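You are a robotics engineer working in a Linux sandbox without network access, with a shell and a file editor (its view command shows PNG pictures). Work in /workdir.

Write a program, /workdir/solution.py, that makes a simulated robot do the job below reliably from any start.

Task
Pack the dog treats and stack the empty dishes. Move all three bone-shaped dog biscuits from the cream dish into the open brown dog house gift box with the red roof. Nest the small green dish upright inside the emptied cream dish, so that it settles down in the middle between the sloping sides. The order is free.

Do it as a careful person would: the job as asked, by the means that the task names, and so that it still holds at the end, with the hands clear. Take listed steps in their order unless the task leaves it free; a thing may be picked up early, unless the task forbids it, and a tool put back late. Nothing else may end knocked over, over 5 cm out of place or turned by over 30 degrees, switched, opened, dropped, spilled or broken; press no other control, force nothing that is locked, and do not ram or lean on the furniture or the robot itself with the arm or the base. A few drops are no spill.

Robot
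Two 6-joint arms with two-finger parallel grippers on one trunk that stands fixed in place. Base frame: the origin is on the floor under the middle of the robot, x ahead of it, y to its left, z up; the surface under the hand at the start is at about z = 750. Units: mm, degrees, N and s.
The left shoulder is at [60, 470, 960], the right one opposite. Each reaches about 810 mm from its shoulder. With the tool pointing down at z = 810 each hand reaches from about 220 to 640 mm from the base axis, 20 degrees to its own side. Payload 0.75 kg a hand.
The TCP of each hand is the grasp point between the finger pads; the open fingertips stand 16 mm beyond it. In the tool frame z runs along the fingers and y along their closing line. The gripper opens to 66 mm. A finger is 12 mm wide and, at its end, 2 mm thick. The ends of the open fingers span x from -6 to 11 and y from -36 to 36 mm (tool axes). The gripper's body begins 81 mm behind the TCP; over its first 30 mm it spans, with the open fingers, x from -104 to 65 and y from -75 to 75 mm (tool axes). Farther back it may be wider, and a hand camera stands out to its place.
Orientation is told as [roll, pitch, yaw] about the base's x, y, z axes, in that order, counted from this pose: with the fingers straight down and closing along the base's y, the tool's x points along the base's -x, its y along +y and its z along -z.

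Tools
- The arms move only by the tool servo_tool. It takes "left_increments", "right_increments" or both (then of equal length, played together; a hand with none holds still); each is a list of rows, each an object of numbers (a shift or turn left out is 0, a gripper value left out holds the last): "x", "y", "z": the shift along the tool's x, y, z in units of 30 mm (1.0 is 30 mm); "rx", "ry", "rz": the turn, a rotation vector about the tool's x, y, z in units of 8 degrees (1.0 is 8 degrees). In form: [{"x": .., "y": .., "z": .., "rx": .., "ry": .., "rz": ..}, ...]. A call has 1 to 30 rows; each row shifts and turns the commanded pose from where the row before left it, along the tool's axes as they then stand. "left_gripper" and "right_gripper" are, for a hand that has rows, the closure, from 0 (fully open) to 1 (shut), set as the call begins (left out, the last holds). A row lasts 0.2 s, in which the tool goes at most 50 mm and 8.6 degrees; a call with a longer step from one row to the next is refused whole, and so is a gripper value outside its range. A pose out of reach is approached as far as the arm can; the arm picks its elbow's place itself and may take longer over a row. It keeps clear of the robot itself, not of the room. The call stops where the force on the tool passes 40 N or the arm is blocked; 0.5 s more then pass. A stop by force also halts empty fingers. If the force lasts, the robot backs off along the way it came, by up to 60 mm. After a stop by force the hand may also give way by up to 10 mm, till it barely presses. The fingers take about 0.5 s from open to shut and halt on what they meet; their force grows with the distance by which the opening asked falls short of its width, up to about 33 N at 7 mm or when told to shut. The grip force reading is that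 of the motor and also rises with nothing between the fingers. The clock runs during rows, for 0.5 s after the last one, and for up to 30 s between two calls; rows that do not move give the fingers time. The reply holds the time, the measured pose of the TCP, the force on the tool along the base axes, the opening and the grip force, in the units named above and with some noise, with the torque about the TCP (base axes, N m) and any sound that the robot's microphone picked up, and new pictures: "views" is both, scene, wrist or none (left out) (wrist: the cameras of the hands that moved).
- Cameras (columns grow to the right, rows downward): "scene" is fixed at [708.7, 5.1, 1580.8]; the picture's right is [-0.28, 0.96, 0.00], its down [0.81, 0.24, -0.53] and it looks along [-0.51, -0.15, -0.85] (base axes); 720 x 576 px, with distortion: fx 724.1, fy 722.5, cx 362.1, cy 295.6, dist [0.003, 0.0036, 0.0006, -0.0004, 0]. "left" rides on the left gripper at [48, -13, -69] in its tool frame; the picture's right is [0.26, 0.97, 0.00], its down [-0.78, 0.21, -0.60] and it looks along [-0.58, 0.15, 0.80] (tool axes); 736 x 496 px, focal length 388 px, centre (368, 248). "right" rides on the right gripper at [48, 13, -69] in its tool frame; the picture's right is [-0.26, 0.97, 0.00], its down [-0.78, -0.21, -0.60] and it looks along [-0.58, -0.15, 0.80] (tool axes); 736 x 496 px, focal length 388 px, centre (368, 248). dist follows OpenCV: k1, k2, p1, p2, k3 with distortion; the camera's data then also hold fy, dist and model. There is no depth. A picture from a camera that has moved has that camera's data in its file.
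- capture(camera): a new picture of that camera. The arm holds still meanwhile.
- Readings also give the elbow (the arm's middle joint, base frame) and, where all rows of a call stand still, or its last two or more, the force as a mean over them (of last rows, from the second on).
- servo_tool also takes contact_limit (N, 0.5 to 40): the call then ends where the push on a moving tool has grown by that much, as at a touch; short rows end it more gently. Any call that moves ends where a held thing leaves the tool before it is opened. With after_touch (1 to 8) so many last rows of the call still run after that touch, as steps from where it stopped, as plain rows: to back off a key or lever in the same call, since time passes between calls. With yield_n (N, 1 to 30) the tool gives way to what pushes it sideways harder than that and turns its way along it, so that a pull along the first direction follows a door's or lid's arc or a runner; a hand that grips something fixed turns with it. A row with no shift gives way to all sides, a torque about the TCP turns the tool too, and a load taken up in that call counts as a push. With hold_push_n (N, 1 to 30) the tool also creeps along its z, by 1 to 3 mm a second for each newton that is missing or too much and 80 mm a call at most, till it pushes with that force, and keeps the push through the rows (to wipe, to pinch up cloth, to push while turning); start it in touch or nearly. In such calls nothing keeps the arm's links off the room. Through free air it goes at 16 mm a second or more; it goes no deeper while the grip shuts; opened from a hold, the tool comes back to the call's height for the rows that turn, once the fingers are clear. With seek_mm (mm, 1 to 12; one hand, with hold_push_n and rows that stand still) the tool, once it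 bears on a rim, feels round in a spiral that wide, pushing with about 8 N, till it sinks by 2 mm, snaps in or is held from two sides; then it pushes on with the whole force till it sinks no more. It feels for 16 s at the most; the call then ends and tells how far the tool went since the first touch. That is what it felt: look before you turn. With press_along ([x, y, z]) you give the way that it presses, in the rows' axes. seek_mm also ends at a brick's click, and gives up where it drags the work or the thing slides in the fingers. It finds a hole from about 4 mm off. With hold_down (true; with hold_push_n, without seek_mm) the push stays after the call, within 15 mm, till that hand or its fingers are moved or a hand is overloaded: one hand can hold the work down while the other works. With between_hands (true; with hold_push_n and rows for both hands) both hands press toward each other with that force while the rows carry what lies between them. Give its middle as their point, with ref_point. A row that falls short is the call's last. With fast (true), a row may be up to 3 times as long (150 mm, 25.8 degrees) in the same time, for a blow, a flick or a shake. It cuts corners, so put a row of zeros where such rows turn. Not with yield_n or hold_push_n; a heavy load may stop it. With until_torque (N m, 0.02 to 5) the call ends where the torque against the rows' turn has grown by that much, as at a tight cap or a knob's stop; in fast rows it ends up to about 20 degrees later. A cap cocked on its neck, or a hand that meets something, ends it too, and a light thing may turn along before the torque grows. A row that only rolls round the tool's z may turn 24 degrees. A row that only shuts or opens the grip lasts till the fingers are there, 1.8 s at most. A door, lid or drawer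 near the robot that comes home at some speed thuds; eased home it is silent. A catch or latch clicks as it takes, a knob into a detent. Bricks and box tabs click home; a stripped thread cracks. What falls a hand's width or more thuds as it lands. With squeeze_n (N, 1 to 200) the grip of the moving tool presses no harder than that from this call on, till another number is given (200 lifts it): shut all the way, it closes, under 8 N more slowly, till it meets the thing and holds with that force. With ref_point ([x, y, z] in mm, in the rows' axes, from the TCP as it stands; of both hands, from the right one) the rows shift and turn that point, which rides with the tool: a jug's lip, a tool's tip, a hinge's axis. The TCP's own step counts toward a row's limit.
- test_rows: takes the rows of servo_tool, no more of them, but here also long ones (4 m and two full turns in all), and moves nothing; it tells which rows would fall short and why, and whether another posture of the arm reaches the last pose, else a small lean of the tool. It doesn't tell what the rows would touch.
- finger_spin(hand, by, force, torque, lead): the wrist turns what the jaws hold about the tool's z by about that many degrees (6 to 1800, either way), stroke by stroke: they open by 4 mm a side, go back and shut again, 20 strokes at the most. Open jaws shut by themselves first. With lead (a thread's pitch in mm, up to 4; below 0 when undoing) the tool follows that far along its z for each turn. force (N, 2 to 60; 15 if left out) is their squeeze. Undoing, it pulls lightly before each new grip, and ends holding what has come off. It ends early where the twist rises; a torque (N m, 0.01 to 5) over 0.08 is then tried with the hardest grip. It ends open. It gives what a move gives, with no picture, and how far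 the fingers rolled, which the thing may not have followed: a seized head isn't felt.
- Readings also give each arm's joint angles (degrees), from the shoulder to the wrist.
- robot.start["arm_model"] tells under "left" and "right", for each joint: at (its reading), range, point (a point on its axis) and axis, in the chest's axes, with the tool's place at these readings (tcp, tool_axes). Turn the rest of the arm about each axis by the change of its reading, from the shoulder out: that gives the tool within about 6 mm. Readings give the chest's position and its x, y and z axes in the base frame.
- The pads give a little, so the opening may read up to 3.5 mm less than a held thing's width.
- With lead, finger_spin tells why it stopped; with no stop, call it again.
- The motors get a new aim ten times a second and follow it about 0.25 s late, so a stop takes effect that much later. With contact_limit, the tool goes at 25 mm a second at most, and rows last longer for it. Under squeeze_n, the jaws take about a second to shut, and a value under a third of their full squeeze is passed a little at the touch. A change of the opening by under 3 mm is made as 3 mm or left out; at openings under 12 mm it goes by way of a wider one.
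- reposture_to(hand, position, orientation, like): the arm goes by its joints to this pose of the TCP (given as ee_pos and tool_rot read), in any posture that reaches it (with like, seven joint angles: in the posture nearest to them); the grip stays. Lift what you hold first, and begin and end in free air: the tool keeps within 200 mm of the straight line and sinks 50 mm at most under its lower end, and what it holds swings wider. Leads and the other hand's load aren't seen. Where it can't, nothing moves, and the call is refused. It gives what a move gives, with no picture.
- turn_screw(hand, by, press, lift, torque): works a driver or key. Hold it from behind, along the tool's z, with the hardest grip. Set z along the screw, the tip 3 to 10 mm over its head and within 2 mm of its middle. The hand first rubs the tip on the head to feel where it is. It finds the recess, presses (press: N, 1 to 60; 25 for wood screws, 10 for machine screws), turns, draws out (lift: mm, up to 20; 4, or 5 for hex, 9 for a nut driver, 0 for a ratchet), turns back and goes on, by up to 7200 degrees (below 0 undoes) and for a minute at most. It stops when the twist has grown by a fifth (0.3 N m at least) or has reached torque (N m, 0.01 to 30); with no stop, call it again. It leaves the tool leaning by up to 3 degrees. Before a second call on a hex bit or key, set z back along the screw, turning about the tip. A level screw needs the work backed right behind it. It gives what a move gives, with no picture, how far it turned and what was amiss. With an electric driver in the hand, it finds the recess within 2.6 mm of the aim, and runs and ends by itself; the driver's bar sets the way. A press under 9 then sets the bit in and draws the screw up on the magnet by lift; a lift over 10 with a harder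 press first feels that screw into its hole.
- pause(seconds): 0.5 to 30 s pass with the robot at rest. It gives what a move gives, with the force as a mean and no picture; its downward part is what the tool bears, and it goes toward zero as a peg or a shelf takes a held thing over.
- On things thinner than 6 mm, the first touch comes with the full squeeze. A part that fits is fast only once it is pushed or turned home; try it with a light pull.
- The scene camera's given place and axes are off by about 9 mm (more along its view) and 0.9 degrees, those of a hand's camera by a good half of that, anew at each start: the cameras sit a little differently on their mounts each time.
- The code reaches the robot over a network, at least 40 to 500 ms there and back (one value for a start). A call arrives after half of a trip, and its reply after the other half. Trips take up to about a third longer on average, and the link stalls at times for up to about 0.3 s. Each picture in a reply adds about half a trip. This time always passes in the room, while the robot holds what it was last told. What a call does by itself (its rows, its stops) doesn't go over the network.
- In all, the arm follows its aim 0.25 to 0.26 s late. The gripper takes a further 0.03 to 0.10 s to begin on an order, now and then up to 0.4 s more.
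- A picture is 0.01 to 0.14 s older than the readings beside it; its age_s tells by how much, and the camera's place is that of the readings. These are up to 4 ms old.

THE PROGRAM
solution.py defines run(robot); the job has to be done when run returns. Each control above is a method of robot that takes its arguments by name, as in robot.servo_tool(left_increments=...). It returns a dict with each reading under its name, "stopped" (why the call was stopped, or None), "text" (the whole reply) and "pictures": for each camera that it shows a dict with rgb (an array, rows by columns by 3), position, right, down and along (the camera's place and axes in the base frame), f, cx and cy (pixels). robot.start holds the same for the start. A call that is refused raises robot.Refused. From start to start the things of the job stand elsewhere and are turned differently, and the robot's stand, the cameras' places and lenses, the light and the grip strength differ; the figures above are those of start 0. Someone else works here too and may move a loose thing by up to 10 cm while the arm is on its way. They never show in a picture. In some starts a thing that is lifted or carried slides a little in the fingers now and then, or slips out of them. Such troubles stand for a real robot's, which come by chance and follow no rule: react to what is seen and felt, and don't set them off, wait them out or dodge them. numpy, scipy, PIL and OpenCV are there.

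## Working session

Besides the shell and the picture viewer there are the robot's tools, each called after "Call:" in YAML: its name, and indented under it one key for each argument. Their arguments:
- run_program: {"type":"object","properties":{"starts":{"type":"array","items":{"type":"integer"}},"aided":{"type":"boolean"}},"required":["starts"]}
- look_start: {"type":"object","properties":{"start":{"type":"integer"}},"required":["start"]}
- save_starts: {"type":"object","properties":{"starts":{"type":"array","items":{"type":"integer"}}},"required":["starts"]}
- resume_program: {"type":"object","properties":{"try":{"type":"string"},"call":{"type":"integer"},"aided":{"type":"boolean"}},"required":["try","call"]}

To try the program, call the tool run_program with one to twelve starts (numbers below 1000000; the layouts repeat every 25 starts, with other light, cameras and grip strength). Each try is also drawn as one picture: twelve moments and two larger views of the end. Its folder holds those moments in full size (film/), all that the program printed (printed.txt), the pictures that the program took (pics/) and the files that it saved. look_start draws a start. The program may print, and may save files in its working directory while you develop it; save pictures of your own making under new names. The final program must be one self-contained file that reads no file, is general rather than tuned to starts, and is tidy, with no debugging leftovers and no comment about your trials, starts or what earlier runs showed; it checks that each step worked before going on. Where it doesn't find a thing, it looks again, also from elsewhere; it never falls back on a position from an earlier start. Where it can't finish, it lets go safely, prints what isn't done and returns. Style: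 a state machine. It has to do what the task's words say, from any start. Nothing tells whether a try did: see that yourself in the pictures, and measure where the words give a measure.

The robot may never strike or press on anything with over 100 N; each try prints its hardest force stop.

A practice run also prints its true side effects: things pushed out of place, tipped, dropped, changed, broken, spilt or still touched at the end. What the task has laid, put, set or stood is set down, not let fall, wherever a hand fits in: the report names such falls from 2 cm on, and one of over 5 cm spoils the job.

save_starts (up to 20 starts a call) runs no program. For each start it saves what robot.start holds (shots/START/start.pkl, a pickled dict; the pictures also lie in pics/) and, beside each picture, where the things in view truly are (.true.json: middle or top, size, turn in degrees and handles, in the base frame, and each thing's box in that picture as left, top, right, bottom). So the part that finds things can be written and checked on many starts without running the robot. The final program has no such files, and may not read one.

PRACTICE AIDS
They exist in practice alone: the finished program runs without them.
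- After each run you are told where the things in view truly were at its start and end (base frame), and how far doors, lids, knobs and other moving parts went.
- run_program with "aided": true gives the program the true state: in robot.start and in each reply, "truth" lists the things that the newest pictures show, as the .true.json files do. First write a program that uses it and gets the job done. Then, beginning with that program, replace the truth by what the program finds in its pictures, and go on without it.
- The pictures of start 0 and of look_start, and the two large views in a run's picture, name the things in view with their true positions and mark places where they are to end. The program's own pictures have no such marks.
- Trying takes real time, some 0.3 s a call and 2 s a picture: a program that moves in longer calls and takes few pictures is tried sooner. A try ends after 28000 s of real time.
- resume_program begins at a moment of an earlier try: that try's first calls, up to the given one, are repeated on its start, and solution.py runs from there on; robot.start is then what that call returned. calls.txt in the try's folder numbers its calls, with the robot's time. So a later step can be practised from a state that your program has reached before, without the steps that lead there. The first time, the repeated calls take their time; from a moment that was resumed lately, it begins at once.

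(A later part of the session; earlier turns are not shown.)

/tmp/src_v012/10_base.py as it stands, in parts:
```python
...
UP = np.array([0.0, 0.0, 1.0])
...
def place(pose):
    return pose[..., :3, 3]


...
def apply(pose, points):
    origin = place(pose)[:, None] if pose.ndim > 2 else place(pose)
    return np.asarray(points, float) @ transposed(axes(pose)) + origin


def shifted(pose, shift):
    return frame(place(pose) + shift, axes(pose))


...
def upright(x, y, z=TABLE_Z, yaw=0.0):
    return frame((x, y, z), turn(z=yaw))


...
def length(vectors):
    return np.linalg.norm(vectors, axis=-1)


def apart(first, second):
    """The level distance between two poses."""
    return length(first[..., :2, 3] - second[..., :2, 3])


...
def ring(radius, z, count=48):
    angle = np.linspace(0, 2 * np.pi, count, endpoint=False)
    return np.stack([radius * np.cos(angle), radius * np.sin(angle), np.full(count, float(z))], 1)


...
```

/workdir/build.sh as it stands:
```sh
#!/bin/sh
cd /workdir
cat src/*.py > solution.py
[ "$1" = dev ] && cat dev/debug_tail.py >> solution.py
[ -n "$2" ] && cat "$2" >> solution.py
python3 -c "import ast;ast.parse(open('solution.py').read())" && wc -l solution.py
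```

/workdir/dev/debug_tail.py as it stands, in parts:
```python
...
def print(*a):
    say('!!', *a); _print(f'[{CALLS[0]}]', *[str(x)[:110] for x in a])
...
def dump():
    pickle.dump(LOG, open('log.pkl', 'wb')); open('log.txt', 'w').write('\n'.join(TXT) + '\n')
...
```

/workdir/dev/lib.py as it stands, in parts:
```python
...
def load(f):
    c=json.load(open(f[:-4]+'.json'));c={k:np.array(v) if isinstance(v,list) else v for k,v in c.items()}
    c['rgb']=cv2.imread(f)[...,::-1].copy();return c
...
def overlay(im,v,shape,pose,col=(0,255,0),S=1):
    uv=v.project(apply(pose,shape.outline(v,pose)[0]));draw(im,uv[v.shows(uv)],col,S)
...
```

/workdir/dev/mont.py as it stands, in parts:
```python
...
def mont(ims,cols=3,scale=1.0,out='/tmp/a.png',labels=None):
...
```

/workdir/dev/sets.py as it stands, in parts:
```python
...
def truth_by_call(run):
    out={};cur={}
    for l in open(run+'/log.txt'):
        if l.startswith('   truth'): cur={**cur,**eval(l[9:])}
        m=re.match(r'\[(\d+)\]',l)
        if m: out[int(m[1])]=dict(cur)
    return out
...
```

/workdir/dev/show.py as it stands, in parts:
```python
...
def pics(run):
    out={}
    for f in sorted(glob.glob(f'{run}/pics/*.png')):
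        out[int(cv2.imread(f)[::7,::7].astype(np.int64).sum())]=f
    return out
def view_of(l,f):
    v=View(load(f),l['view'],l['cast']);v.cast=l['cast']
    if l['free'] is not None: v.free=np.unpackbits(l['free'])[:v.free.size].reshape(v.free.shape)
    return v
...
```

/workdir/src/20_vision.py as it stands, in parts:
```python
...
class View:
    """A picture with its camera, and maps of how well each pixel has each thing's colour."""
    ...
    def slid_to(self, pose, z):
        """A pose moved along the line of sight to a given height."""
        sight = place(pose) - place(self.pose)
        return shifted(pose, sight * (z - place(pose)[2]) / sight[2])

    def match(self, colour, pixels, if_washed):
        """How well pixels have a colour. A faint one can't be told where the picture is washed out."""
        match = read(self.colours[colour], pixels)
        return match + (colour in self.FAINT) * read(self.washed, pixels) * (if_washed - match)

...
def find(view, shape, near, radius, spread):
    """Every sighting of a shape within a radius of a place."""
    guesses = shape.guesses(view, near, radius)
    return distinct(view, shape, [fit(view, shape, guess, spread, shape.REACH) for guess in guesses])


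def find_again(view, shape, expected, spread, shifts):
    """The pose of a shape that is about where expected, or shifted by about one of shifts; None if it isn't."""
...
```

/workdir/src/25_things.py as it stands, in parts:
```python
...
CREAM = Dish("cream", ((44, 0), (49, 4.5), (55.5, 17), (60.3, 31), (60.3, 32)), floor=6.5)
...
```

View /tmp/a.png

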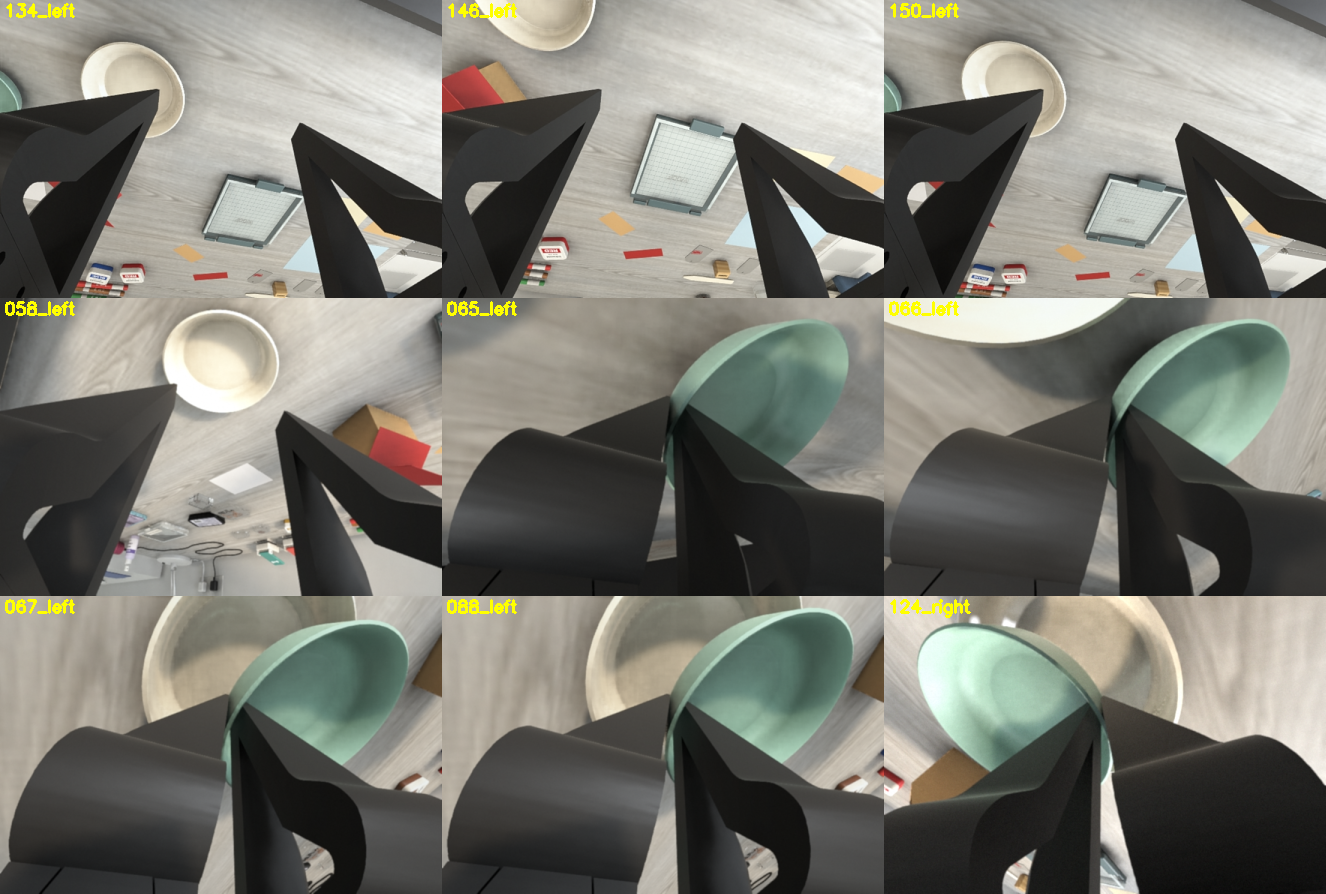

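```bash
cd /workdir && ./build.sh dev
```

```text
1764 solution.py
```

Call:
run_program:
  starts: [622,618]
  aided: true

```text
start 622: the program ran to its end; ended at 248 s after 80 calls; force stops 0; side effects: none; picture: runs/028_start622/film.png
truly, at the start (base frame, mm): dog biscuit middle [328.0, 54.0, 761.0], turned -87.0 degrees; dog house gift box middle [580.0, 118.0, 794.0], turned 23.0 degrees; dog biscuit middle [350.0, 50.0, 761.0], turned -94.0 degrees; dog biscuit middle [372.0, 46.0, 761.0], turned -88.0 degrees; bead dish middle [329.0, -162.0, 765.0], turned 95.0 degrees; treat dish middle [350.0, 50.0, 766.0], turned -90.0 degrees; gift box roof middle [571.0, 138.0, 850.0], turned to 200.0 degrees (shut 0.0, open 200.0); stamping platform lid middle [545.0, 290.0, 764.0], turned to -0.3 degrees (shut 0.0, open 180.0); stamping platform middle [549.0, 290.0, 759.0], turned -90.0 degrees; white card scrap middle [583.0, -140.0, 750.0], its own corners [[541.0, -85.0, 750.0], [541.0, -193.0, 750.0], [625.0, -194.0, 750.0], [625.0, -86.0, 750.0]], 100% lying open; woof word stamp middle [565.0, 285.0, 760.0], turned 90.0 degrees; small acrylic block middle [586.0, -270.0, 762.0], turned -85.0 degrees; cream card middle [490.0, 480.0, 750.0], its own corners [[450.0, 530.0, 750.0], [457.0, 425.0, 750.0], [531.0, 430.0, 750.0], [523.0, 535.0, 750.0]], 100% lying open; dog stamp middle [672.0, -252.0, 769.0], turned -90.0 degrees
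truly, at the end (base frame, mm): dog house gift box middle [580.0, 118.0, 794.0], turned 23.0 degrees; dog biscuit middle [593.0, 103.0, 764.0], turned 22.0 degrees; dog biscuit middle [592.0, 97.0, 773.0], turned 13.0 degrees; bead dish middle [350.0, 39.0, 772.0], turned 119.0 degrees; treat dish middle [348.0, 42.0, 766.0], turned -94.0 degrees; cream card middle [490.0, 480.0, 750.0], its own corners [[450.0, 530.0, 750.0], [457.0, 425.0, 750.0], [531.0, 430.0, 750.0], [523.0, 535.0, 750.0]], 100% lying open; stamp scrubbing pad middle [520.0, -560.0, 757.0], turned -90.0 degrees; kraft card middle [500.0, 610.0, 750.0], its own corners [[468.0, 665.0, 750.0], [459.0, 561.0, 750.0], [532.0, 554.0, 750.0], [542.0, 659.0, 750.0]], 100% lying open; stamping platform lid middle [545.0, 290.0, 764.0], turned to -0.3 degrees (shut 0.0, open 180.0); stamping platform middle [549.0, 290.0, 759.0], turned -90.0 degrees; woof word stamp middle [565.0, 285.0, 760.0], turned 90.0 degrees; gift box roof middle [571.0, 138.0, 850.0], turned to 200.0 degrees (shut 0.0, open 200.0)
truly, parts that move: gift box roof turns from 0 (shut) to 200 (open) degrees: 200 at the start, 200 to 200 on the way, 200 at the end; stamping platform lid turns from 0 (shut) to 180 (open) degrees: -0.3 at the start, -0.3 to -0.3 on the way, -0.3 at the end
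[51] Setback: the cream dish is no longer where it was
[80] Done: the biscuits are in the box and the green dish is nested in the cream dish.
calls 80 real s 353 cpu s 17

start 618: the program ran to its end; ended at 388 s after 121 calls; force stops 0; side effects: none; picture: runs/028_start618/film.png
truly, at the start (base frame, mm): dog biscuit middle [328.0, 54.0, 761.0], turned -87.0 degrees; dog house gift box middle [496.0, 3.0, 794.0], turned 37.0 degrees; dog biscuit middle [350.0, 50.0, 761.0], turned -94.0 degrees; dog biscuit middle [372.0, 46.0, 761.0], turned -88.0 degrees; bead dish middle [407.0, -129.0, 765.0], turned 105.0 degrees; treat dish middle [350.0, 50.0, 766.0], turned -90.0 degrees; gift box roof middle [483.0, 20.0, 850.0], turned to 200.0 degrees (shut 0.0, open 200.0); stamping platform lid middle [545.0, 290.0, 764.0], turned to -0.3 degrees (shut 0.0, open 180.0); stamping platform middle [549.0, 290.0, 759.0], turned -90.0 degrees; woof word stamp middle [565.0, 285.0, 760.0], turned 90.0 degrees; white card scrap middle [583.0, -139.0, 750.0], its own corners [[541.0, -85.0, 750.0], [541.0, -193.0, 750.0], [625.0, -194.0, 750.0], [625.0, -86.0, 750.0]], 100% lying open
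truly, at the end (base frame, mm): dog house gift box middle [496.0, 3.0, 794.0], turned 37.0 degrees; dog biscuit middle [519.0, -5.0, 773.0], turned 40.0 degrees; bead dish middle [407.0, -129.0, 765.0], turned 105.0 degrees; treat dish middle [351.0, 52.0, 766.0], turned -90.0 degrees; cream card middle [490.0, 480.0, 750.0], its own corners [[449.0, 530.0, 750.0], [457.0, 425.0, 750.0], [531.0, 430.0, 750.0], [523.0, 535.0, 750.0]], 100% lying open; stamp scrubbing pad middle [520.0, -560.0, 757.0], turned -90.0 degrees; kraft card middle [500.0, 610.0, 750.0], its own corners [[468.0, 666.0, 750.0], [459.0, 561.0, 750.0], [532.0, 554.0, 750.0], [541.0, 659.0, 750.0]], 100% lying open; stamping platform lid middle [545.0, 290.0, 764.0], turned to -0.3 degrees (shut 0.0, open 180.0); stamping platform middle [549.0, 290.0, 759.0], turned -90.0 degrees; woof word stamp middle [565.0, 285.0, 760.0], turned 90.0 degrees; bowl stamp middle [644.0, -565.0, 756.0], turned -90.0 degrees
truly, parts that move: gift box roof turns from 0 (shut) to 200 (open) degrees: 200 at the start, 200 to 200 on the way, 200 at the end; stamping platform lid turns from 0 (shut) to 180 (open) degrees: -0.3 at the start, -0.3 to -0.3 on the way, -0.3 at the end; stamp case lid turns from 0 (shut) to 178 (open) degrees: -0 at the start, -0 to -0 on the way, -0 at the end
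[4] Setback: the cream dish is not where it was expected
[22] Setback: the cream dish is not where it was expected
[40] Setback: the cream dish is not where it was expected
[98] Setback: the cream dish is not where it was expected
[121] Not done: the green dish is not nested in the cream dish.
calls 121 real s 475 cpu s 34
```

```bash
cd /workdir && ./build.sh && grep -n -A14 "## centre_dish" runs/028_start622/log.txt | cut -c1-190 | head -70; grep -E "CREAM|!!|##" runs/028_start618/log.txt | cut -c1-150 | head -70
```

```text
1669 solution.py
154:## centre_dish
155-   truth {'bead dish': [(356.0, 39.0, 807.0, -179.0, 4)]}
156-[51] t=164 l to [313.5  33.1 815.6] err [-0.6 -0.8  1.4] rot 0.4 q [-69.  38.  84.  28.  57.  -6.] F [  4. -12.  -8.] op 3.2 32.6
157-      again x1 GREEN [355.   44.7 792. ] d [-0.8 -0.8  0.7] yaw 87.8 tilt 4.2 sup 0.97 shown 0.49
158-      load True [ 3.4 29.1 41.2] z [ -1.5  20.9 -53.3] depth 16.2
159-      AGAIN FAILED x7 CREAM [349.1  40.6 752.3] d [-3.4 -4.3  2.3] yaw 0.2 tilt 0.2 sup 0.47 shown 0.19
160-!! Setback: the cream dish is no longer where it was
161-## recover
162-## put_down
163-   truth {'bead dish': [(357.0, -68.0, 805.0, 102.0, 1)]}
164-   truth {'bead dish': [(357.0, -79.0, 804.0, 93.0, 1)]}
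165-[53] t=174 l to [348.9 -36.8 818.8] err [-0.8  0.2 -0.1] rot 0.3 q [-57.  43.  75. -14.  44. 117.] F [-4.  6.  4.] op 2.9 33.1
166-   truth {'bead dish': [(356.0, -78.0, 770.0, 93.0, 1)]}
167-[54] t=176 l to [349.1 -36.7 786.3] err [-1.2  1.6 -1.1] rot 0.6 q [-57.  46.  75. -15.  40. 119.] F [-5.  8.  5.] op 2.9 32.3
168-   truth {'bead dish': [(359.0, -81.0, 766.0, 93.0, 1)]}
--
202:## centre_dish
203-   truth {'bead dish': [(353.0, 49.0, 808.0, 120.0, 1)]}
204-[71] t=224 l to [310.3  39.8 816.4] err [ 0.4 -0.8  4.3] rot 0.7 q [-68.  37.  85.  25.  57.  -3.] F [  7. -20.  -7.] op 3.2 33.3
205-      again x1 GREEN [348.8  52.9 795.2] d [-3.5  0.5  2.2] yaw 24.0 tilt 1.1 sup 0.91 shown 0.51
206-      load True [ 5.3 27.4 39. ] z [  1.8  22.3 -52.8] depth 18.6
207-      again x7 CREAM [348.9  48.1 750.6] d [ 0.3 -6.1  0.6] yaw 1.1 tilt 0.0 sup 0.56 shown 0.19
208-## set_dish
209-   truth {'bead dish': [(355.0, 46.0, 778.0, 121.0, 2)]}
210-[72] t=227 l to [311.   33.6 790. ] err [ 2.   2.4 -0.3] rot 0.5 q [-68.  41.  83.  26.  56.  -5.] F [-7. 16.  4.] op 3.2 33.3
211-   truth {'bead dish': [(356.0, 43.0, 772.0, 121.0, 2)]}
212-[73] t=228 l to [311.   33.6 780. ] err [ 2.9 -0.   3.8] rot 0.6 q [-68.  42.  83.  27.  55.  -6.] F [-7. 17.  9.] op 3.2 33.3
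213-   truth {'bead dish': [(353.0, 43.0, 778.0, 121.0, 2)]}
214-[74] t=230 l to [311.1  33.4 790. ] err [ 0.2 -0.2  0.3] rot 0.2 q [-68.  42.  83.  26.  56.  -5.] F [  0.   2. -10.] op 3.2 33.3
215-   truth {'bead dish': [(353.0, 41.0, 772.0, 121.0, 2)]}
216-[75] t=232 l to [311.1  33.4 780. ] err [ 0.1 -2.2  3.9] rot 0.4 q [-68.  42.  83.  26.  55.  -6.] F [-1. -0. 12.] op 3.2 32.8
## begin
      watch CREAM [329.7  53.3 750. ] -6 was None
## reach_biscuit
      NONE; best CREAM [357.1  40.3 740.9]  yaw 9.5 tilt 0.2 sup 0.30 shown 0.74
!! Setback: the cream dish is not where it was expected
## recover
## survey
      watch CREAM [348.8  53.8 750. ] 1 was None
## reach_biscuit
      found CREAM [352.7  44.8 755.1]  yaw -1.7 tilt 2.5 sup 0.63 shown 1.00
      again x7 CREAM [351.8  48.6 752.1] d [1.1 1.2 2.1] yaw 0.0 tilt 0.4 sup 0.52 shown 0.40
## take_biscuit
## reach_box
## release_biscuit
## reach_biscuit
      NONE; best CREAM [340.4  43.5 749.6]  yaw 3.2 tilt 0.3 sup 0.49 shown 1.00
!! Setback: the cream dish is not where it was expected
## recover
## survey
## search
      found CREAM [349.   50.8 749.8]  yaw -2.1 tilt 0.8 sup 0.69 shown 0.86
## reach_biscuit
      found CREAM [349.4  49.  749.3]  yaw -1.1 tilt 2.3 sup 0.61 shown 1.00
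      AGAIN FAILED x7 CREAM [351.3  50.4 749.2] d [ 3.4  1.1 -0.8] yaw 0.3 tilt 2.1 sup 0.28 shown 0.76
## take_biscuit
## reach_box
## release_biscuit
## reach_biscuit
      NONE; best CREAM [347.8  31.8 739.5]  yaw 17.5 tilt 0.8 sup 0.39 shown 1.00
!! Setback: the cream dish is not where it was expected
## recover
## survey
## search
      found CREAM [349.5  51.3 749.7]  yaw -2.0 tilt 0.8 sup 0.59 shown 0.82
## search
      found CREAM [350.   49.  750.5]  yaw -0.5 tilt 1.6 sup 0.59 shown 0.62
## search
      NONE; best CREAM [ 411.2 -108.5  750. ]  yaw 1.9 tilt 0.7 sup 0.27 shown 1.00
## search
      NONE; best CREAM [ 433.7 -129.7  752.5]  yaw -5.8 tilt 0.7 sup 0.37 shown 0.93
## search
## search
## search
      NONE; best CREAM [614.3 126.9 752.2]  yaw 0.0 tilt 1.2 sup 0.36 shown 0.96
## search
      NONE; best CREAM [556.7 -67.2 756. ]  yaw 1.4 tilt 0.3 sup 0.19 shown 1.00
## search
      NONE; best CREAM [ 411.8 -132.3  753. ]  yaw -3.6 tilt 1.5 sup 0.44 shown 0.76
## search
      NONE; best CREAM [ 549.9 -242.8  749.3]  yaw 7.2 tilt 0.2 sup 0.40 shown 1.00
## search
      NONE; best CREAM [595.3 141.6 755. ]  yaw -3.8 tilt 0.4 sup 0.43 shown 0.76
## search
      NONE; best CREAM [ 666.4 -272.4  743.7]  yaw -0.4 tilt 1.9 sup 0.41 shown 0.92
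## search
      NONE; best CREAM [ 231.9 -365.8  747.1]  yaw -1.9 tilt 0.8 sup 0.14 shown 0.72
## search
      NONE; best CREAM [ 559.1 -321.6  746.1]  yaw 5.5 tilt 1.2 sup 0.37 shown 0.85
## search
      NONE; best CREAM [ 678.4 -343.3  744.1]  yaw -0.2 tilt 1.2 sup 0.40 shown 1.00
## reach_biscuit
## take_biscuit
## reach_box
## release_biscuit
## survey
## search
      NONE; best CREAM [ 552.6 -197.4  749. ]  yaw 0.8 tilt 0.9 sup 0.29 shown 0.90
## search
      NONE; best CREAM [527.3 144.5 747.6]  yaw -4.9 tilt 1.3 sup 0.29 shown 0.79
## search
```

```bash
cd /workdir && python3 -m dev.show 028_start622 2 0.9 51 71 && cp /tmp/a.png /tmp/b.png && python3 -m dev.show 028_start618 3 0.6 4 8 10 22 27 40 && python3 - <<'E'
import cv2,numpy as np
a=cv2.imread('/tmp/a.png');b=cv2.imread('/tmp/b.png');w=max(a.shape[1],b.shape[1])
p=lambda i:np.pad(i,((0,0),(0,w-i.shape[1]),(0,0)))
cv2.imwrite('/tmp/a.png',np.vstack([p(b),p(a)]))
E
```

```text
none 8
none 27
```

View /tmp/a.png

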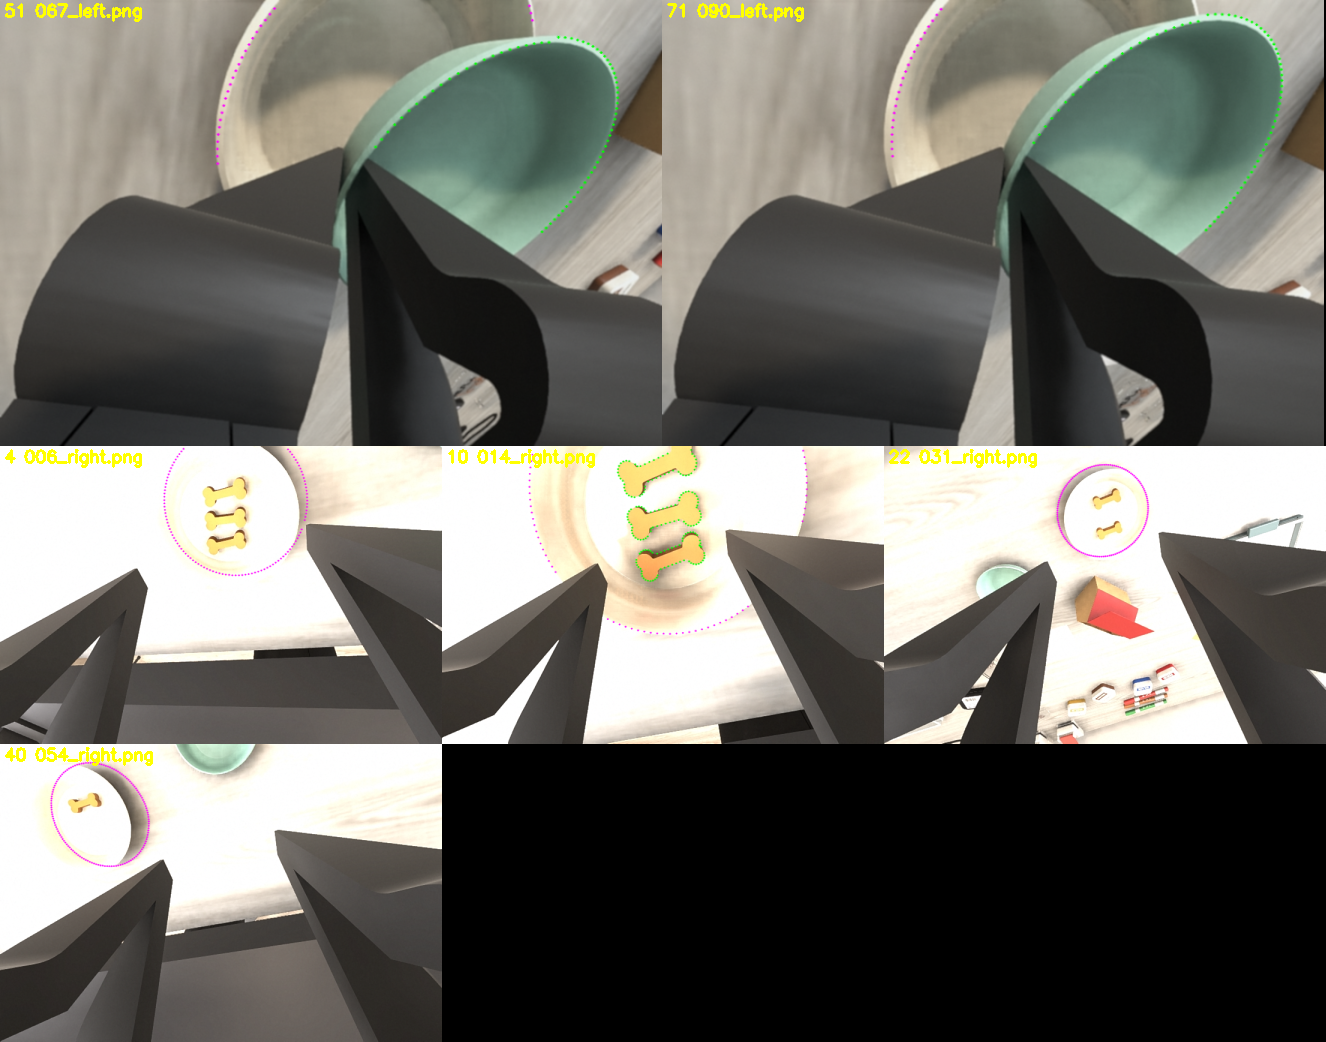

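```bash
cd /workdir && ls runs/*/log.pkl | cut -d/ -f2 | cut -c1-3 | uniq -c | tr '\n' ' '; echo; cat dev/t_cream.py | tail -5 | cut -c1-400; cat dev/t_light.py | cut -c1-260; cat dev/t_set.py | cut -c1-260; df -h /workdir | tail -1
```

```text
      1 003       1 004       1 005       1 007       1 009       2 010       6 011      12 012      12 013      12 014      12 015      11 020       6 021       7 024       7 025       2 028 
        good=[x for x in f if apart(x.pose,t)<30];bad=[x for x in f if apart(x.pose,t)>=30]
        res[k].append((old,good[0].support if good else 0))
        if bad or (not good and old>.7): print(run[5:],l['call'],k,'old',round(old,2),'new',[round(x.support,2) for x in good],'false',[(place(x.pose)[:2].round().tolist(),round(x.support,2)) for x in bad],os.path.basename(P[key]))
for k,r in res.items():
    r=np.array(r)*100;ok=r[:,0]>70;print(k,len(r),'old',np.percentile(r[ok,0],[0,2,10,50]),'new',np.percentile(r[ok,1],[0,2,10,50]),'gained',((r[:,0]<50)&(r[:,1]>50)).sum())
from dev.lib import *
rows=[]
for d in sorted(glob.glob('shots/*'),key=lambda d:int(d[6:])):
    for cam in ('scene','right','left'):
        p=load(f'{d}/pics/000_{cam}.png');rgb=p['rgb'].astype(np.float32);g=rgb[...,1]
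        noise=np.median(abs(g-cv2.GaussianBlur(g,(0,0),1)))
        rows.append((int(d[6:]),cam,np.percentile(g,75),(rgb.max(2)>=250).mean(),*colour_cast(p),noise))
for name,key in (('washed',lambda r:-r[3]),('dark',lambda r:r[2]),('red',lambda r:-r[4]),('antired',lambda r:r[4]),('yellow',lambda r:-r[5]),('blue',lambda r:r[5]),('noise',lambda r:-r[6])):
    print(name,'; '.join(f'{r[0]} {r[1]} g{r[2]:.0f} w{r[3]:.2f} c{r[4]:.2f},{r[5]:.2f} n{r[6]:.1f}' for r in sorted(rows,key=key)[:10 if name=='washed' else 5]))
import re,glob,sys,ast,numpy as np
for run in sorted(sum([glob.glob(f'runs/{a}*') for a in sys.argv[1:]],[])):
    try: L=open(run+'/log.txt').read().split('\n')
    except: continue
    g=c=None;row=None;rows=[];Fs=[]
    for l in L:
        if l.startswith('   truth'):
            d=ast.literal_eval(l[9:])
            if 'bead dish' in d: g=np.array(d['bead dish'][0][:2])
            if 'treat dis' in d: c=np.array(d['treat dis'][0][:2])
        if l.startswith('## set_dish'): row=[g-c];Fs=[lastF];rows.append((row,Fs))
        elif l.startswith('##'): row=None
        elif l.startswith('[') :
            m=re.search(r'F \[(.*?)\]',l);lastF=[int(float(x)) for x in m.group(1).split()]
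            if row is not None: row.append(g-c);Fs.append(lastF)
    for row,Fs in rows: print(run[5:], ' '.join(f'({a[0]:2.0f},{a[1]:2.0f})' for a in row), f'{np.hypot(*row[-1]):.1f}', ' '.join(str(f).replace(' ','') for f in Fs[:3]))
/dev/vda        252G  6.6G   75G   9% /
```

```bash
cd /workdir && cat src/40_plan.py | sed -n 1,202p
```

```text
# ---------------------------------------------------------------------------- planning

# The hand in the tool frame. Fingers: z, x from, x to, y from, y to (y counted from the pad).
FINGER = np.array([(-73, -27, 29, 6, 27), (-50, -27, 29, 6, 27), (-36, -22, 21, 4.8, 23),
                   (-24, -15, 17, 3.7, 19), (16, -2, 10, 0, 2)], float)
# Rail, body and camera: x from, x to, half width in y, z from, z to.
BLOCKS = ((-32, 32, 75, -112, -72), (-104, 65, 75, -200, -81), (34, 66, 32, -81, -55))
PAD_X, TIP_Z = 4.0, 16.0
# How the fingers lean, and how far they reach down, on the green dish's wall.
PINCH_LEAN, PINCH_DEPTH = 22.0, 17.0
# The front edge of the robot's own stand.
STAND = np.array([(x, y, 835.0) for x in (110, 155) for y in range(-600, 601, 30)])
# The hand and a biscuit travel this high over the table.
TRAVEL_HEIGHT = BOX.TOP + 20
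# Above this cost a plan is not carried out.
TOO_COSTLY = 150.0

Plan = namedtuple("Plan", "cost pose opening")


def gap_to_hand(tools, opening, points, body_margin=0.0, hollow=True):
    """For each tool pose, how far the nearest point is from the hand, which is hollow between the fingers or not."""
    x, y, z = np.moveaxis(apply(inverse(tools), points), -1, 0)
    y, pad = abs(y), np.reshape(opening, (-1, 1)) / 2
    left, right, inner, outer = (np.interp(z, FINGER[:, 0], each) for each in FINGER.T[1:])
    sideways = np.maximum(pad + inner - y if hollow else -np.inf, 0.92 * (y - pad - outer))
    gap = gap_to_block(0.95 * np.maximum(left - x, x - right), sideways, np.maximum(z - TIP_Z, FINGER[0, 0] - z))
    for left, right, half, back, front in BLOCKS:
        body = gap_to_block(np.maximum(left - x, x - right), y - half, np.maximum(back - z, z - front))
        gap = np.minimum(gap, body - body_margin)
    return gap.min(axis=-1)


def gap_to_load(tools, load, points):
    if load is None:
        return np.full(len(tools), np.inf)
    return load.shape.gap_to(apply(inverse(tools @ load.pose), points)).min(axis=-1)


def clearance(arm, tools, opening, points, body_margin=0.0):
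    return np.minimum(gap_to_hand(tools, opening, points, body_margin), gap_to_load(tools, arm.load, points))


def lowest(tools, load=None, opening=FULLY_OPEN):
    """The height over the table of the lowest point of hand and load; with no opening, without the fingers."""
    corners = [np.array([(x, side * half, z) for *xs, half, _, z in BLOCKS for x in xs for side in (1, -1)])]
    corners += [] if opening is None else Fingers(opening).both
    corners += [apply(load.pose, load.shape.solid[::5])] if load else []
    return apply(tools, np.concatenate(corners))[..., 2].min(axis=-1) - TABLE_Z


def nearby(points, pose, radius):
    return np.concatenate([points[apart(frame(points), pose) < radius], STAND[:1]])


def search(cost, starts, widths, rounds, size=64):
    """The cheapest parameters found by drawing ever more narrowly around each start."""
    random, best = np.random.default_rng(0), (np.inf, None)
    for middle in np.array(starts, float):
        spread = np.array(widths, float)
        for _ in range(rounds):
            tries = np.vstack([middle, middle + spread * random.standard_normal((size, len(middle)))])
            costs = cost(tries)
            best = min(best, (costs.min(), tries[costs.argmin()]), key=lambda entry: entry[0])
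            elite = tries[np.argsort(costs)[:size // 7]]
            middle, spread = elite.mean(axis=0), 0.6 * elite.std(axis=0) + 0.4 * spread
    return best


def plan_pick(arm, biscuit, obstacles):
    """A grip on a biscuit, by its ends or else by its waist, with the fingertips just off what it lies on."""
    obstacles, spine = nearby(obstacles, biscuit, 260), axes(biscuit)[:, 0]
    plans = []
    for closing, width, dislike in ((spine, BISCUIT.LENGTH, 0), (unit(np.cross(UP, spine)), 2 * BISCUIT.WAIST + 2, 25)):
        down = unit(closing * closing[2] - UP)
        for way in (closing, -closing):
            square = frame(place(biscuit), np.stack([np.cross(way, down), way, down], 1))

            def poses(tries):
                lean, x, y, _ = tries.T
                depth = (2.6 - 5 * abs(np.sin(np.radians(lean)))) / np.cos(np.radians(np.clip(lean, -60, 60)))
                return square @ frame(rotation=turn(y=lean)) @ frame(np.stack([x - PAD_X, y, depth - TIP_Z], 1))

            def cost(tries):
                tools, (lean, x, y, slack) = poses(tries), tries.T
                gap = np.min([gap_to_hand(backed(tools, back), width + slack, obstacles, 14) for back in (0, 12)], 0)
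                return (dislike + arm.strain(tools) + arm.strain(backed(tools, 50))
                        + 0.03 * arm.wrist_travel(tools, arm.pose) + 0.04 * lean ** 2 + 3 * x ** 2 + 0.2 * y ** 2
                        + excess(4, gap) ** 2 + 30 * excess(0.5, gap) + 5 * excess(30, lowest(tools, opening=None))
                        + 0.1 * slack + 2 * excess(6, slack / 2 - abs(y)) ** 2)

            if not plans or min(plan.cost for plan in plans) > dislike:
                least, found = search(cost, [(0, 0, 0, 12)], (14, 0.7, 1, 2), 8, 42)
                plans.append(Plan(least, poses(found[None])[0], width + found[3]))
    return min(plans, key=lambda plan: plan.cost)


def plan_release(arm, box, held, width, obstacles):
    """The lowest pose in the box's opening from which a held biscuit drops clear of the walls."""
    load, opening = Load(BISCUIT, held), width + 7
    obstacles, rims = nearby(obstacles, box, 260)[::2], apply(box, BOX.solid[BOX.solid[:, 2] > 30])
    grip = frame(-place(held))
    spin = -bearing(DOWN @ axes(held)[:, 0])
    way = apply(inverse(box), arm.linkage.shoulder)
    lean = np.degrees(np.arcsin(np.clip((length(way[:2]) - arm.stretch + 20) / 200, 0, 0.85)))
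    lean = lean * unit(np.cross(UP, way))[:2]

    def poses(tries):
        rotation = turn(tries[:, 3], tries[:, 4]) @ turn(z=tries[:, 5]) @ DOWN
        return box @ frame(tries[:, :3], rotation) @ grip

    def cost(tries):
        tools = poses(tries)
        gap = np.min([np.minimum(gap_to_hand(backed(tools, back), opening, rims, 8),
                                 gap_to_load(backed(tools, back), load, rims) - 0.5) for back in (0, 14, 30)], axis=0)
        x, y, z = np.moveaxis(apply(inverse(box) @ tools @ held, BISCUIT.solid), -1, 0)
        under_roof = np.maximum(-y, 0.7 * (BOX.RIDGE - y - z))
        inside = np.minimum(np.minimum(BOX.HALF_WIDTH - abs(x), y + BOX.HALF_DEPTH), under_roof).min(axis=-1)
        return (0.5 * tries[:, 2] + 0.1 * length(tries[:, 3:5]) + arm.strain(tools) + arm.strain(backed(tools, 60))
                + 14 * excess(5.5, gap) + 8 * excess(7, inside) + 5 * excess(34, z.min(axis=-1))
                + 3 * excess(15, gap_to_hand(tools, opening, obstacles))
                + 3 * excess(40, lowest(tools, opening=None)) + 0.015 * arm.wrist_travel(tools, arm.pose))

    starts = [(0, -15, 85, *lean, spin + flip) for flip in (0, 180)]
    least, found = search(cost, starts, (5, 5, 18, 12, 12, 8), 16)
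    return Plan(least, poses(found[None])[0], opening)


def plan_pinch(arm, dish, nest, obstacles):
    """The easiest grip on the green dish's wall, and the pose in which that grip holds it in the nest."""
    step, cramped = 8.0, apart(dish, nest) < GREEN.radius + CREAM.radius
    opening, depth, inset = (18, PINCH_DEPTH - 3, 2.5) if cramped else (24, PINCH_DEPTH, 0.8)
    side, spin = np.meshgrid(np.arange(0, 360, step), (-90, 90))
    rims = frame((GREEN.radius - inset, 0, GREEN.height), turn(y=PINCH_LEAN) @ turn(z=spin.ravel()) @ DOWN)
    grips = frame(rotation=turn(z=side.ravel())) @ rims @ frame((-PAD_X, 0, depth - TIP_Z))
    less_in_view = spin * arm.side > 0
    dish = dish @ frame(rotation=turn(z=-yaw_of(dish)))

    def costs_at(pose, opening=4):
        tools, near = pose @ grips, nearby(obstacles, pose, 260)
        gap = np.min([gap_to_hand(backed(tools, back), opening, near, 30) for back in (0, 25, 50)], axis=0)
        costs = (arm.strain(tools) + arm.strain(backed(tools, 60)) + 1.5 * excess(5, gap) + 6 * excess(-15, gap)
                 + 2 * excess(4, gap_to_hand(tools, opening, near, hollow=False)) ** 2
                 + 0.1 * abs(arm.linkage.joints(tools)[:, 3]) + 5 * excess(3, lowest(tools, opening=opening)))
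        return costs.reshape(side.shape)

    way = shifted(line_between(dish, nest, 6)[1:-1], CREAM.height * UP)
    stations = [costs_at(dish, opening), *map(costs_at, way), costs_at(nest)]

    def totals(steps):
        """The cost of each grip if the dish is turned by so many steps on the way."""
        first, *between, last = (np.roll(costs, -round(steps * k / 5), axis=1) for k, costs in enumerate(stations))
        return (first + last + 0.5 * np.max(between, axis=0) + 0.6 * abs(steps) + 15 * less_in_view).ravel()

    steps = min(range(-12, 13), key=lambda steps: totals(steps).min())
    grip = grips[totals(steps).argmin()]
    return Plan(totals(steps).min(), dish @ grip, opening), nest @ frame(rotation=turn(z=step * steps)) @ grip


def plan_look(arm, points, like, obstacles):
    """A pose at travelling height, turned about like another, whose camera has the points in free view."""
    middle, view = points.mean(axis=0), arm.view()
    lean, spin = np.reshape(np.meshgrid(np.arange(0, 56, 5.0), np.arange(0, 360, 20.0)), (2, -1))
    rotations = turn(z=bearing(middle - arm.linkage.shoulder)) @ turn(y=-lean) @ turn(z=spin) @ DOWN
    rotations = np.concatenate([rotations, axes(like)[None]])
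    pixels = np.array([(u, v) for u in range(130, 611, 80) for v in (95, 130, 170)], float)
    sights = view.rays(pixels) @ axes(arm.pose)
    offsets = np.concatenate([place(arm.mount) + distance * sights for distance in (210, 260, 330)])
    tools = (frame(middle, rotations)[:, None] @ frame(-offsets)).reshape(-1, 4, 4)
    costs = (arm.strain(tools) + 0.25 * length(turn_between(like, tools)) + 0.15 * length(place(tools) - middle)
             + 3 * excess(TRAVEL_HEIGHT, lowest(tools, arm.load)))
    tools, costs = (each[np.argsort(costs)[:1200]] for each in (tools, costs))
    eyes = place(tools @ arm.mount)
    slant = np.degrees(np.arccos(unit(eyes - middle)[:, 2]))
    shown = view.shows(view.project(apply(arm.pose @ inverse(tools), points)))
    costs += 150 * (1 - shown.mean(axis=1)) + 0.6 * excess(slant, 25) + 3 * excess(STAND[:, 0].max() + 40, eyes[:, 0])
    costs += 3 * excess(30, clearance(arm, tools, FULLY_OPEN, obstacles[::4]))
    return arm.within_reach(tools[costs.argmin()])


def plan_way(arm, goal, obstacles):
    """A way up, across and down that keeps the travelling height and stays clear of the obstacles."""
    for height in TRAVEL_HEIGHT + np.arange(0, 160, 20):
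        first, second = (arm.within_reach(shifted(pose, excess(height, lowest(pose, arm.load)) * UP))
                         for pose in (arm.pose, goal))
        over = arm.joint_way(first, second)
        if lowest(over, arm.load).min() > TRAVEL_HEIGHT - 8 and clearance(arm, over, FULLY_OPEN, obstacles).min() > 15:
            break
    return np.concatenate([line_between(arm.pose, first), over, line_between(second, goal)])


def plan_low_way(arm, start, goal, obstacles):
    """The straight way for a held thing, bent sideways as far as is needed to pass the obstacles."""
    held = line_between(start @ arm.load.pose, goal @ arm.load.pose, 40)
    aside = np.sin(np.linspace(0, np.pi, 40))[:, None] * unit(np.cross(UP, place(held[-1]) - place(held[0])))
    bends = np.arange(-140, 141, 20)
    ways = [shifted(held, bend * aside) @ inverse(arm.load.pose) for bend in bends]
    costs = [np.mean(arm.strain(way) + excess(20, clearance(arm, way, arm.opening, obstacles, 5)) ** 2)
             for way in ways]
    return ways[np.argmin(costs + 0.1 * abs(bends))]
```

```bash
cd /workdir && cat > dev/cream_set.py <<'E'
"""collect all wrist views in which the cream dish was looked for"""
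from dev.show import *
from dev.sets import truth_by_call
import re
rows=[]
for run in sorted(sum((glob.glob(f'runs/{p}*') for p in sys.argv[1:]),[])):
    if not os.path.exists(run+'/log.pkl'): continue
    L=[l for l in pickle.load(open(run+'/log.pkl','rb')) if l['kind']=='fit' and not l['scene']];P=pics(run);T=truth_by_call(run)
    state={};cur=None
    for line in open(run+'/log.txt'):
        if line.startswith('## '): cur=line[3:].strip()
        m=re.match(r'\[(\d+)\]',line)
        if m: state[int(m[1])]=cur
    C=[l for l in L if l['name']=='CREAM']
    for key in dict.fromkeys(l['key'] for l in C):
        ls=[l for l in C if l['key']==key];l=ls[0]
        cs=[c for c in T if c<=l['call']+1 and 'treat dis' in T[c]]
        if key not in P: continue
        b=max(ls,key=lambda x:x['support']*np.sqrt(x['shown']))
        t=T[max(cs)] if cs else {}
        g=[x for x in L if x['key']==key and x['name']=='GREEN']
        rows.append(dict(l,file=P[key],run=run[5:],state=state.get(l['call']),best=b['pose'],old=b['support'],oldshown=b['shown'],again=l['spread'][0]==6,
            true=t.get('treat dis',[None])[0],truegreen=t.get('bead dish',[None])[0],green=max(g,key=lambda x:x['support'])['pose'] if g else None))
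pickle.dump(rows,open('/tmp/cream.pkl','wb'))
import collections
print(collections.Counter((r['state'],r['again'],r['true'] is not None) for r in rows))
for st in ('reach_biscuit','centre_dish'):
    s=np.array([r['old'] for r in rows if r['again'] and r['state']==st]);print(st,len(s),np.percentile(100*s,[0,2,5,10,25,50]))
E
python3 -m dev.cream_set 011 012 013 014 015 020 021 024 025 028
```

```text
Counter({('reach_biscuit', False, True): 292, ('check_dishes', False, True): 269, ('reach_biscuit', True, True): 257, ('centre_dish', True, True): 189, ('search', False, True): 60, (None, True, True): 32})
reach_biscuit 257 [28.2 74.8 77.2 80.2 85.4 93.1]
centre_dish 189 [46.5 56.8 62.8 68.8 82.2 93. ]
```

```bash
cd /workdir && cat > dev/t_wash.py <<'E'
"""python3 -m dev.t_wash gain [step] : cream searches again, on pictures made brighter"""
from dev.show import *
from multiprocessing import Pool
gain=float(sys.argv[1]);step=int(sys.argv[2]) if len(sys.argv)>2 else 1
rows=pickle.load(open('/tmp/cream.pkl','rb'))
def view_for(r,gain):
    p=load(r['file'])
    if gain!=1: 
        g=np.percentile(p['rgb'][...,1],75)
        p['rgb']=np.clip(p['rgb']*(gain*190/g if '618' not in r['run'] else 1),0,255).astype(np.uint8)
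    v=View(p,r['view'],r['cast']);v.free=np.unpackbits(r['free'])[:v.free.size].reshape(v.free.shape);return v
def one(k):
    r=rows[k];v=view_for(r,gain);t=upright(*r['true'][:2]);ok=r['old']>0.7 and apart(r['best'],t)<30
    ref=r['best'] if ok else t;o=dict(k=k,ok=ok,kind=r['state'] if r['again'] else 'find',false=[],got=None)
    stand=lambda p:v.slid_to(upright(*(apply(p,CREAM.height*UP)-CREAM.height*UP)),750)
    if r['again']:
        p=find_again(v,CREAM,r['guess'],r['spread'],ring(10,0,6))
        if p is not None and apart(p,r['guess'])<25:
            o['got']=apart(stand(p),stand(ref))
            if r['state']=='centre_dish' and r['green'] is not None and r['truegreen']:
                o['rel']=place(stand(p))[:2]-place(r['green'])[:2]-(np.array(r['true'][:2])-r['truegreen'][:2])
        a=np.random.default_rng(k).uniform(0,6.3);d=np.random.default_rng(k+1).uniform(45,100);s=d*np.array([np.cos(a),np.sin(a),0])
        p=find_again(v,CREAM,shifted(r['guess'],s),r['spread'],ring(10,0,6))
        if p is not None and apart(p,shifted(r['guess'],s))<25: o['false']=[(round(d),)]
    else:
        near=t if r['state']!='search' else r['guess']
        f=[x for x in find(v,CREAM,place(near),140,r['spread'])][:1];f=[x for x in f if x.support>=0.6]
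        if f and apart(f[0].pose,t)<30: o['got']=apart(stand(f[0].pose),stand(ref))
        elif f: o['false']=[(place(f[0].pose)[:2].round().tolist(),round(f[0].support,2),round(f[0].shown,2))]
    return o
if __name__=='__main__':
    cv2.setNumThreads(1)
    ks=[k for k in range(len(rows)) if k%step==0 or '618' in rows[k]['run'] or '622' in rows[k]['run']]
    with Pool(2) as P: R=P.map(one,ks,8)
    pickle.dump(R,open('/tmp/wash.pkl','wb'))
    for kind in ('find','reach_biscuit','centre_dish'):
        a=[o for o in R if o['kind']==kind and (o['ok'] or kind!='find')];e=np.array([o['got'] for o in a if o['got'] is not None and o['ok']])
        print(kind,len(a),'missed',sum(o['got'] is None for o in a),'err',np.percentile(e,[50,90,98,100]),'false',sum(bool(o['false']) for o in R if o['kind']==kind))
    rel=np.array([o['rel'] for o in R if 'rel' in o]);print('rel',np.percentile(length(rel),[50,90,98,100]))
    print('618/622:',[(rows[o['k']]['run'][-3:],rows[o['k']]['call'],o['kind'][:4],None if o['got'] is None else round(float(o['got']))) for o in R if rows[o['k']]['run'][:3]=='028' and (rows[o['k']]['state']!='search' or o['got'] is not None)])
    print('false:',[(o['k'],o['kind'][:4],o['false'][0]) for o in R if o['false']][:14])
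E
export OMP_NUM_THREADS=1 OPENBLAS_NUM_THREADS=1; time python3 -m dev.t_wash 1 2; time python3 -m dev.t_wash 1.5 2
```

```text
find 265 missed 0 err [0.  0.3 1.8 2.3] false 1
reach_biscuit 143 missed 2 err [0.  0.4 1.5 2.6] false 0
centre_dish 102 missed 1 err [0.  2.2 4.5 5. ] false 1
rel [  6.2  22.5 118.2 125.4]
618/622: [('618', 4, 'find', None), ('618', 9, 'find', 3), ('618', 10, 'reac', 2), ('618', 22, 'find', None), ('618', 25, 'find', 2), ('618', 26, 'find', None), ('618', 28, 'reac', None), ('618', 40, 'find', None), ('618', 98, 'find', None), ('622', 3, 'find', 0), ('622', 4, 'reac', 0), ('622', 15, 'find', 0), ('622', 16, 'reac', 0), ('622', 28, 'find', 2), ('622', 29, 'reac', 0), ('622', 43, 'find', 0), ('622', 51, 'cent', None), ('622', 61, 'find', 0), ('622', 71, 'cent', 3), ('622', 78, 'find', 1)]
false: [(968, 'cent', (93,)), (1059, 'find', ([649.0, -318.0], np.float64(0.65), np.float64(0.54)))]
find 265 missed 86 err [ 0.3  2.1  3.  12.4] false 1
reach_biscuit 143 missed 18 err [0.7 2.  3.1 6. ] false 0
centre_dish 102 missed 4 err [0.3 3.5 6.1 8. ] false 1
rel [  6.9  19.9 118.6 125.5]
618/622: [('618', 4, 'find', None), ('618', 9, 'find', 3), ('618', 10, 'reac', 2), ('618', 22, 'find', None), ('618', 25, 'find', 2), ('618', 26, 'find', None), ('618', 28, 'reac', None), ('618', 40, 'find', None), ('618', 98, 'find', None), ('622', 3, 'find', 0), ('622', 4, 'reac', 1), ('622', 15, 'find', 1), ('622', 16, 'reac', 1), ('622', 28, 'find', 2), ('622', 29, 'reac', 1), ('622', 43, 'find', 0), ('622', 51, 'cent', 6), ('622', 61, 'find', None), ('622', 71, 'cent', 6), ('622', 78, 'find', 2)]
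false: [(968, 'cent', (93,)), (1059, 'find', ([649.0, -318.0], np.float64(0.65), np.float64(0.54)))]
real	0m27.526s
user	0m50.853s
sys	0m2.007s

real	0m28.027s
user	0m54.298s
sys	0m0.231s
```

```bash
cd /workdir && cat > dev/t_tmp.py <<'E'
from dev.show import *
rows=pickle.load(open('/tmp/cream.pkl','rb'))
a=sorted([k for k,r in enumerate(rows) if r['state']=='centre_dish'],key=lambda k:rows[k]['old']);seen=set();ks=[]
for k in a:
    if rows[k]['run'] not in seen: seen.add(rows[k]['run']);ks.append(k)
ks=ks[:11]+[968];ims=[]
for k in ks:
    r=rows[k];v=view_of(r,r['file']);im=cv2.imread(r['file'])
    p=find_again(v,CREAM,r['guess'],r['spread'],ring(10,0,6))
    if p is not None: overlay(im,v,CREAM,p,(255,0,255))
    ims.append(im[:330])
mont(ims,3,0.62,labels=[f"{k} {rows[k]['run']} {rows[k]['old']:.2f}" for k in ks])
E
python3 -m dev.t_tmp
```

```text
(no output)
```

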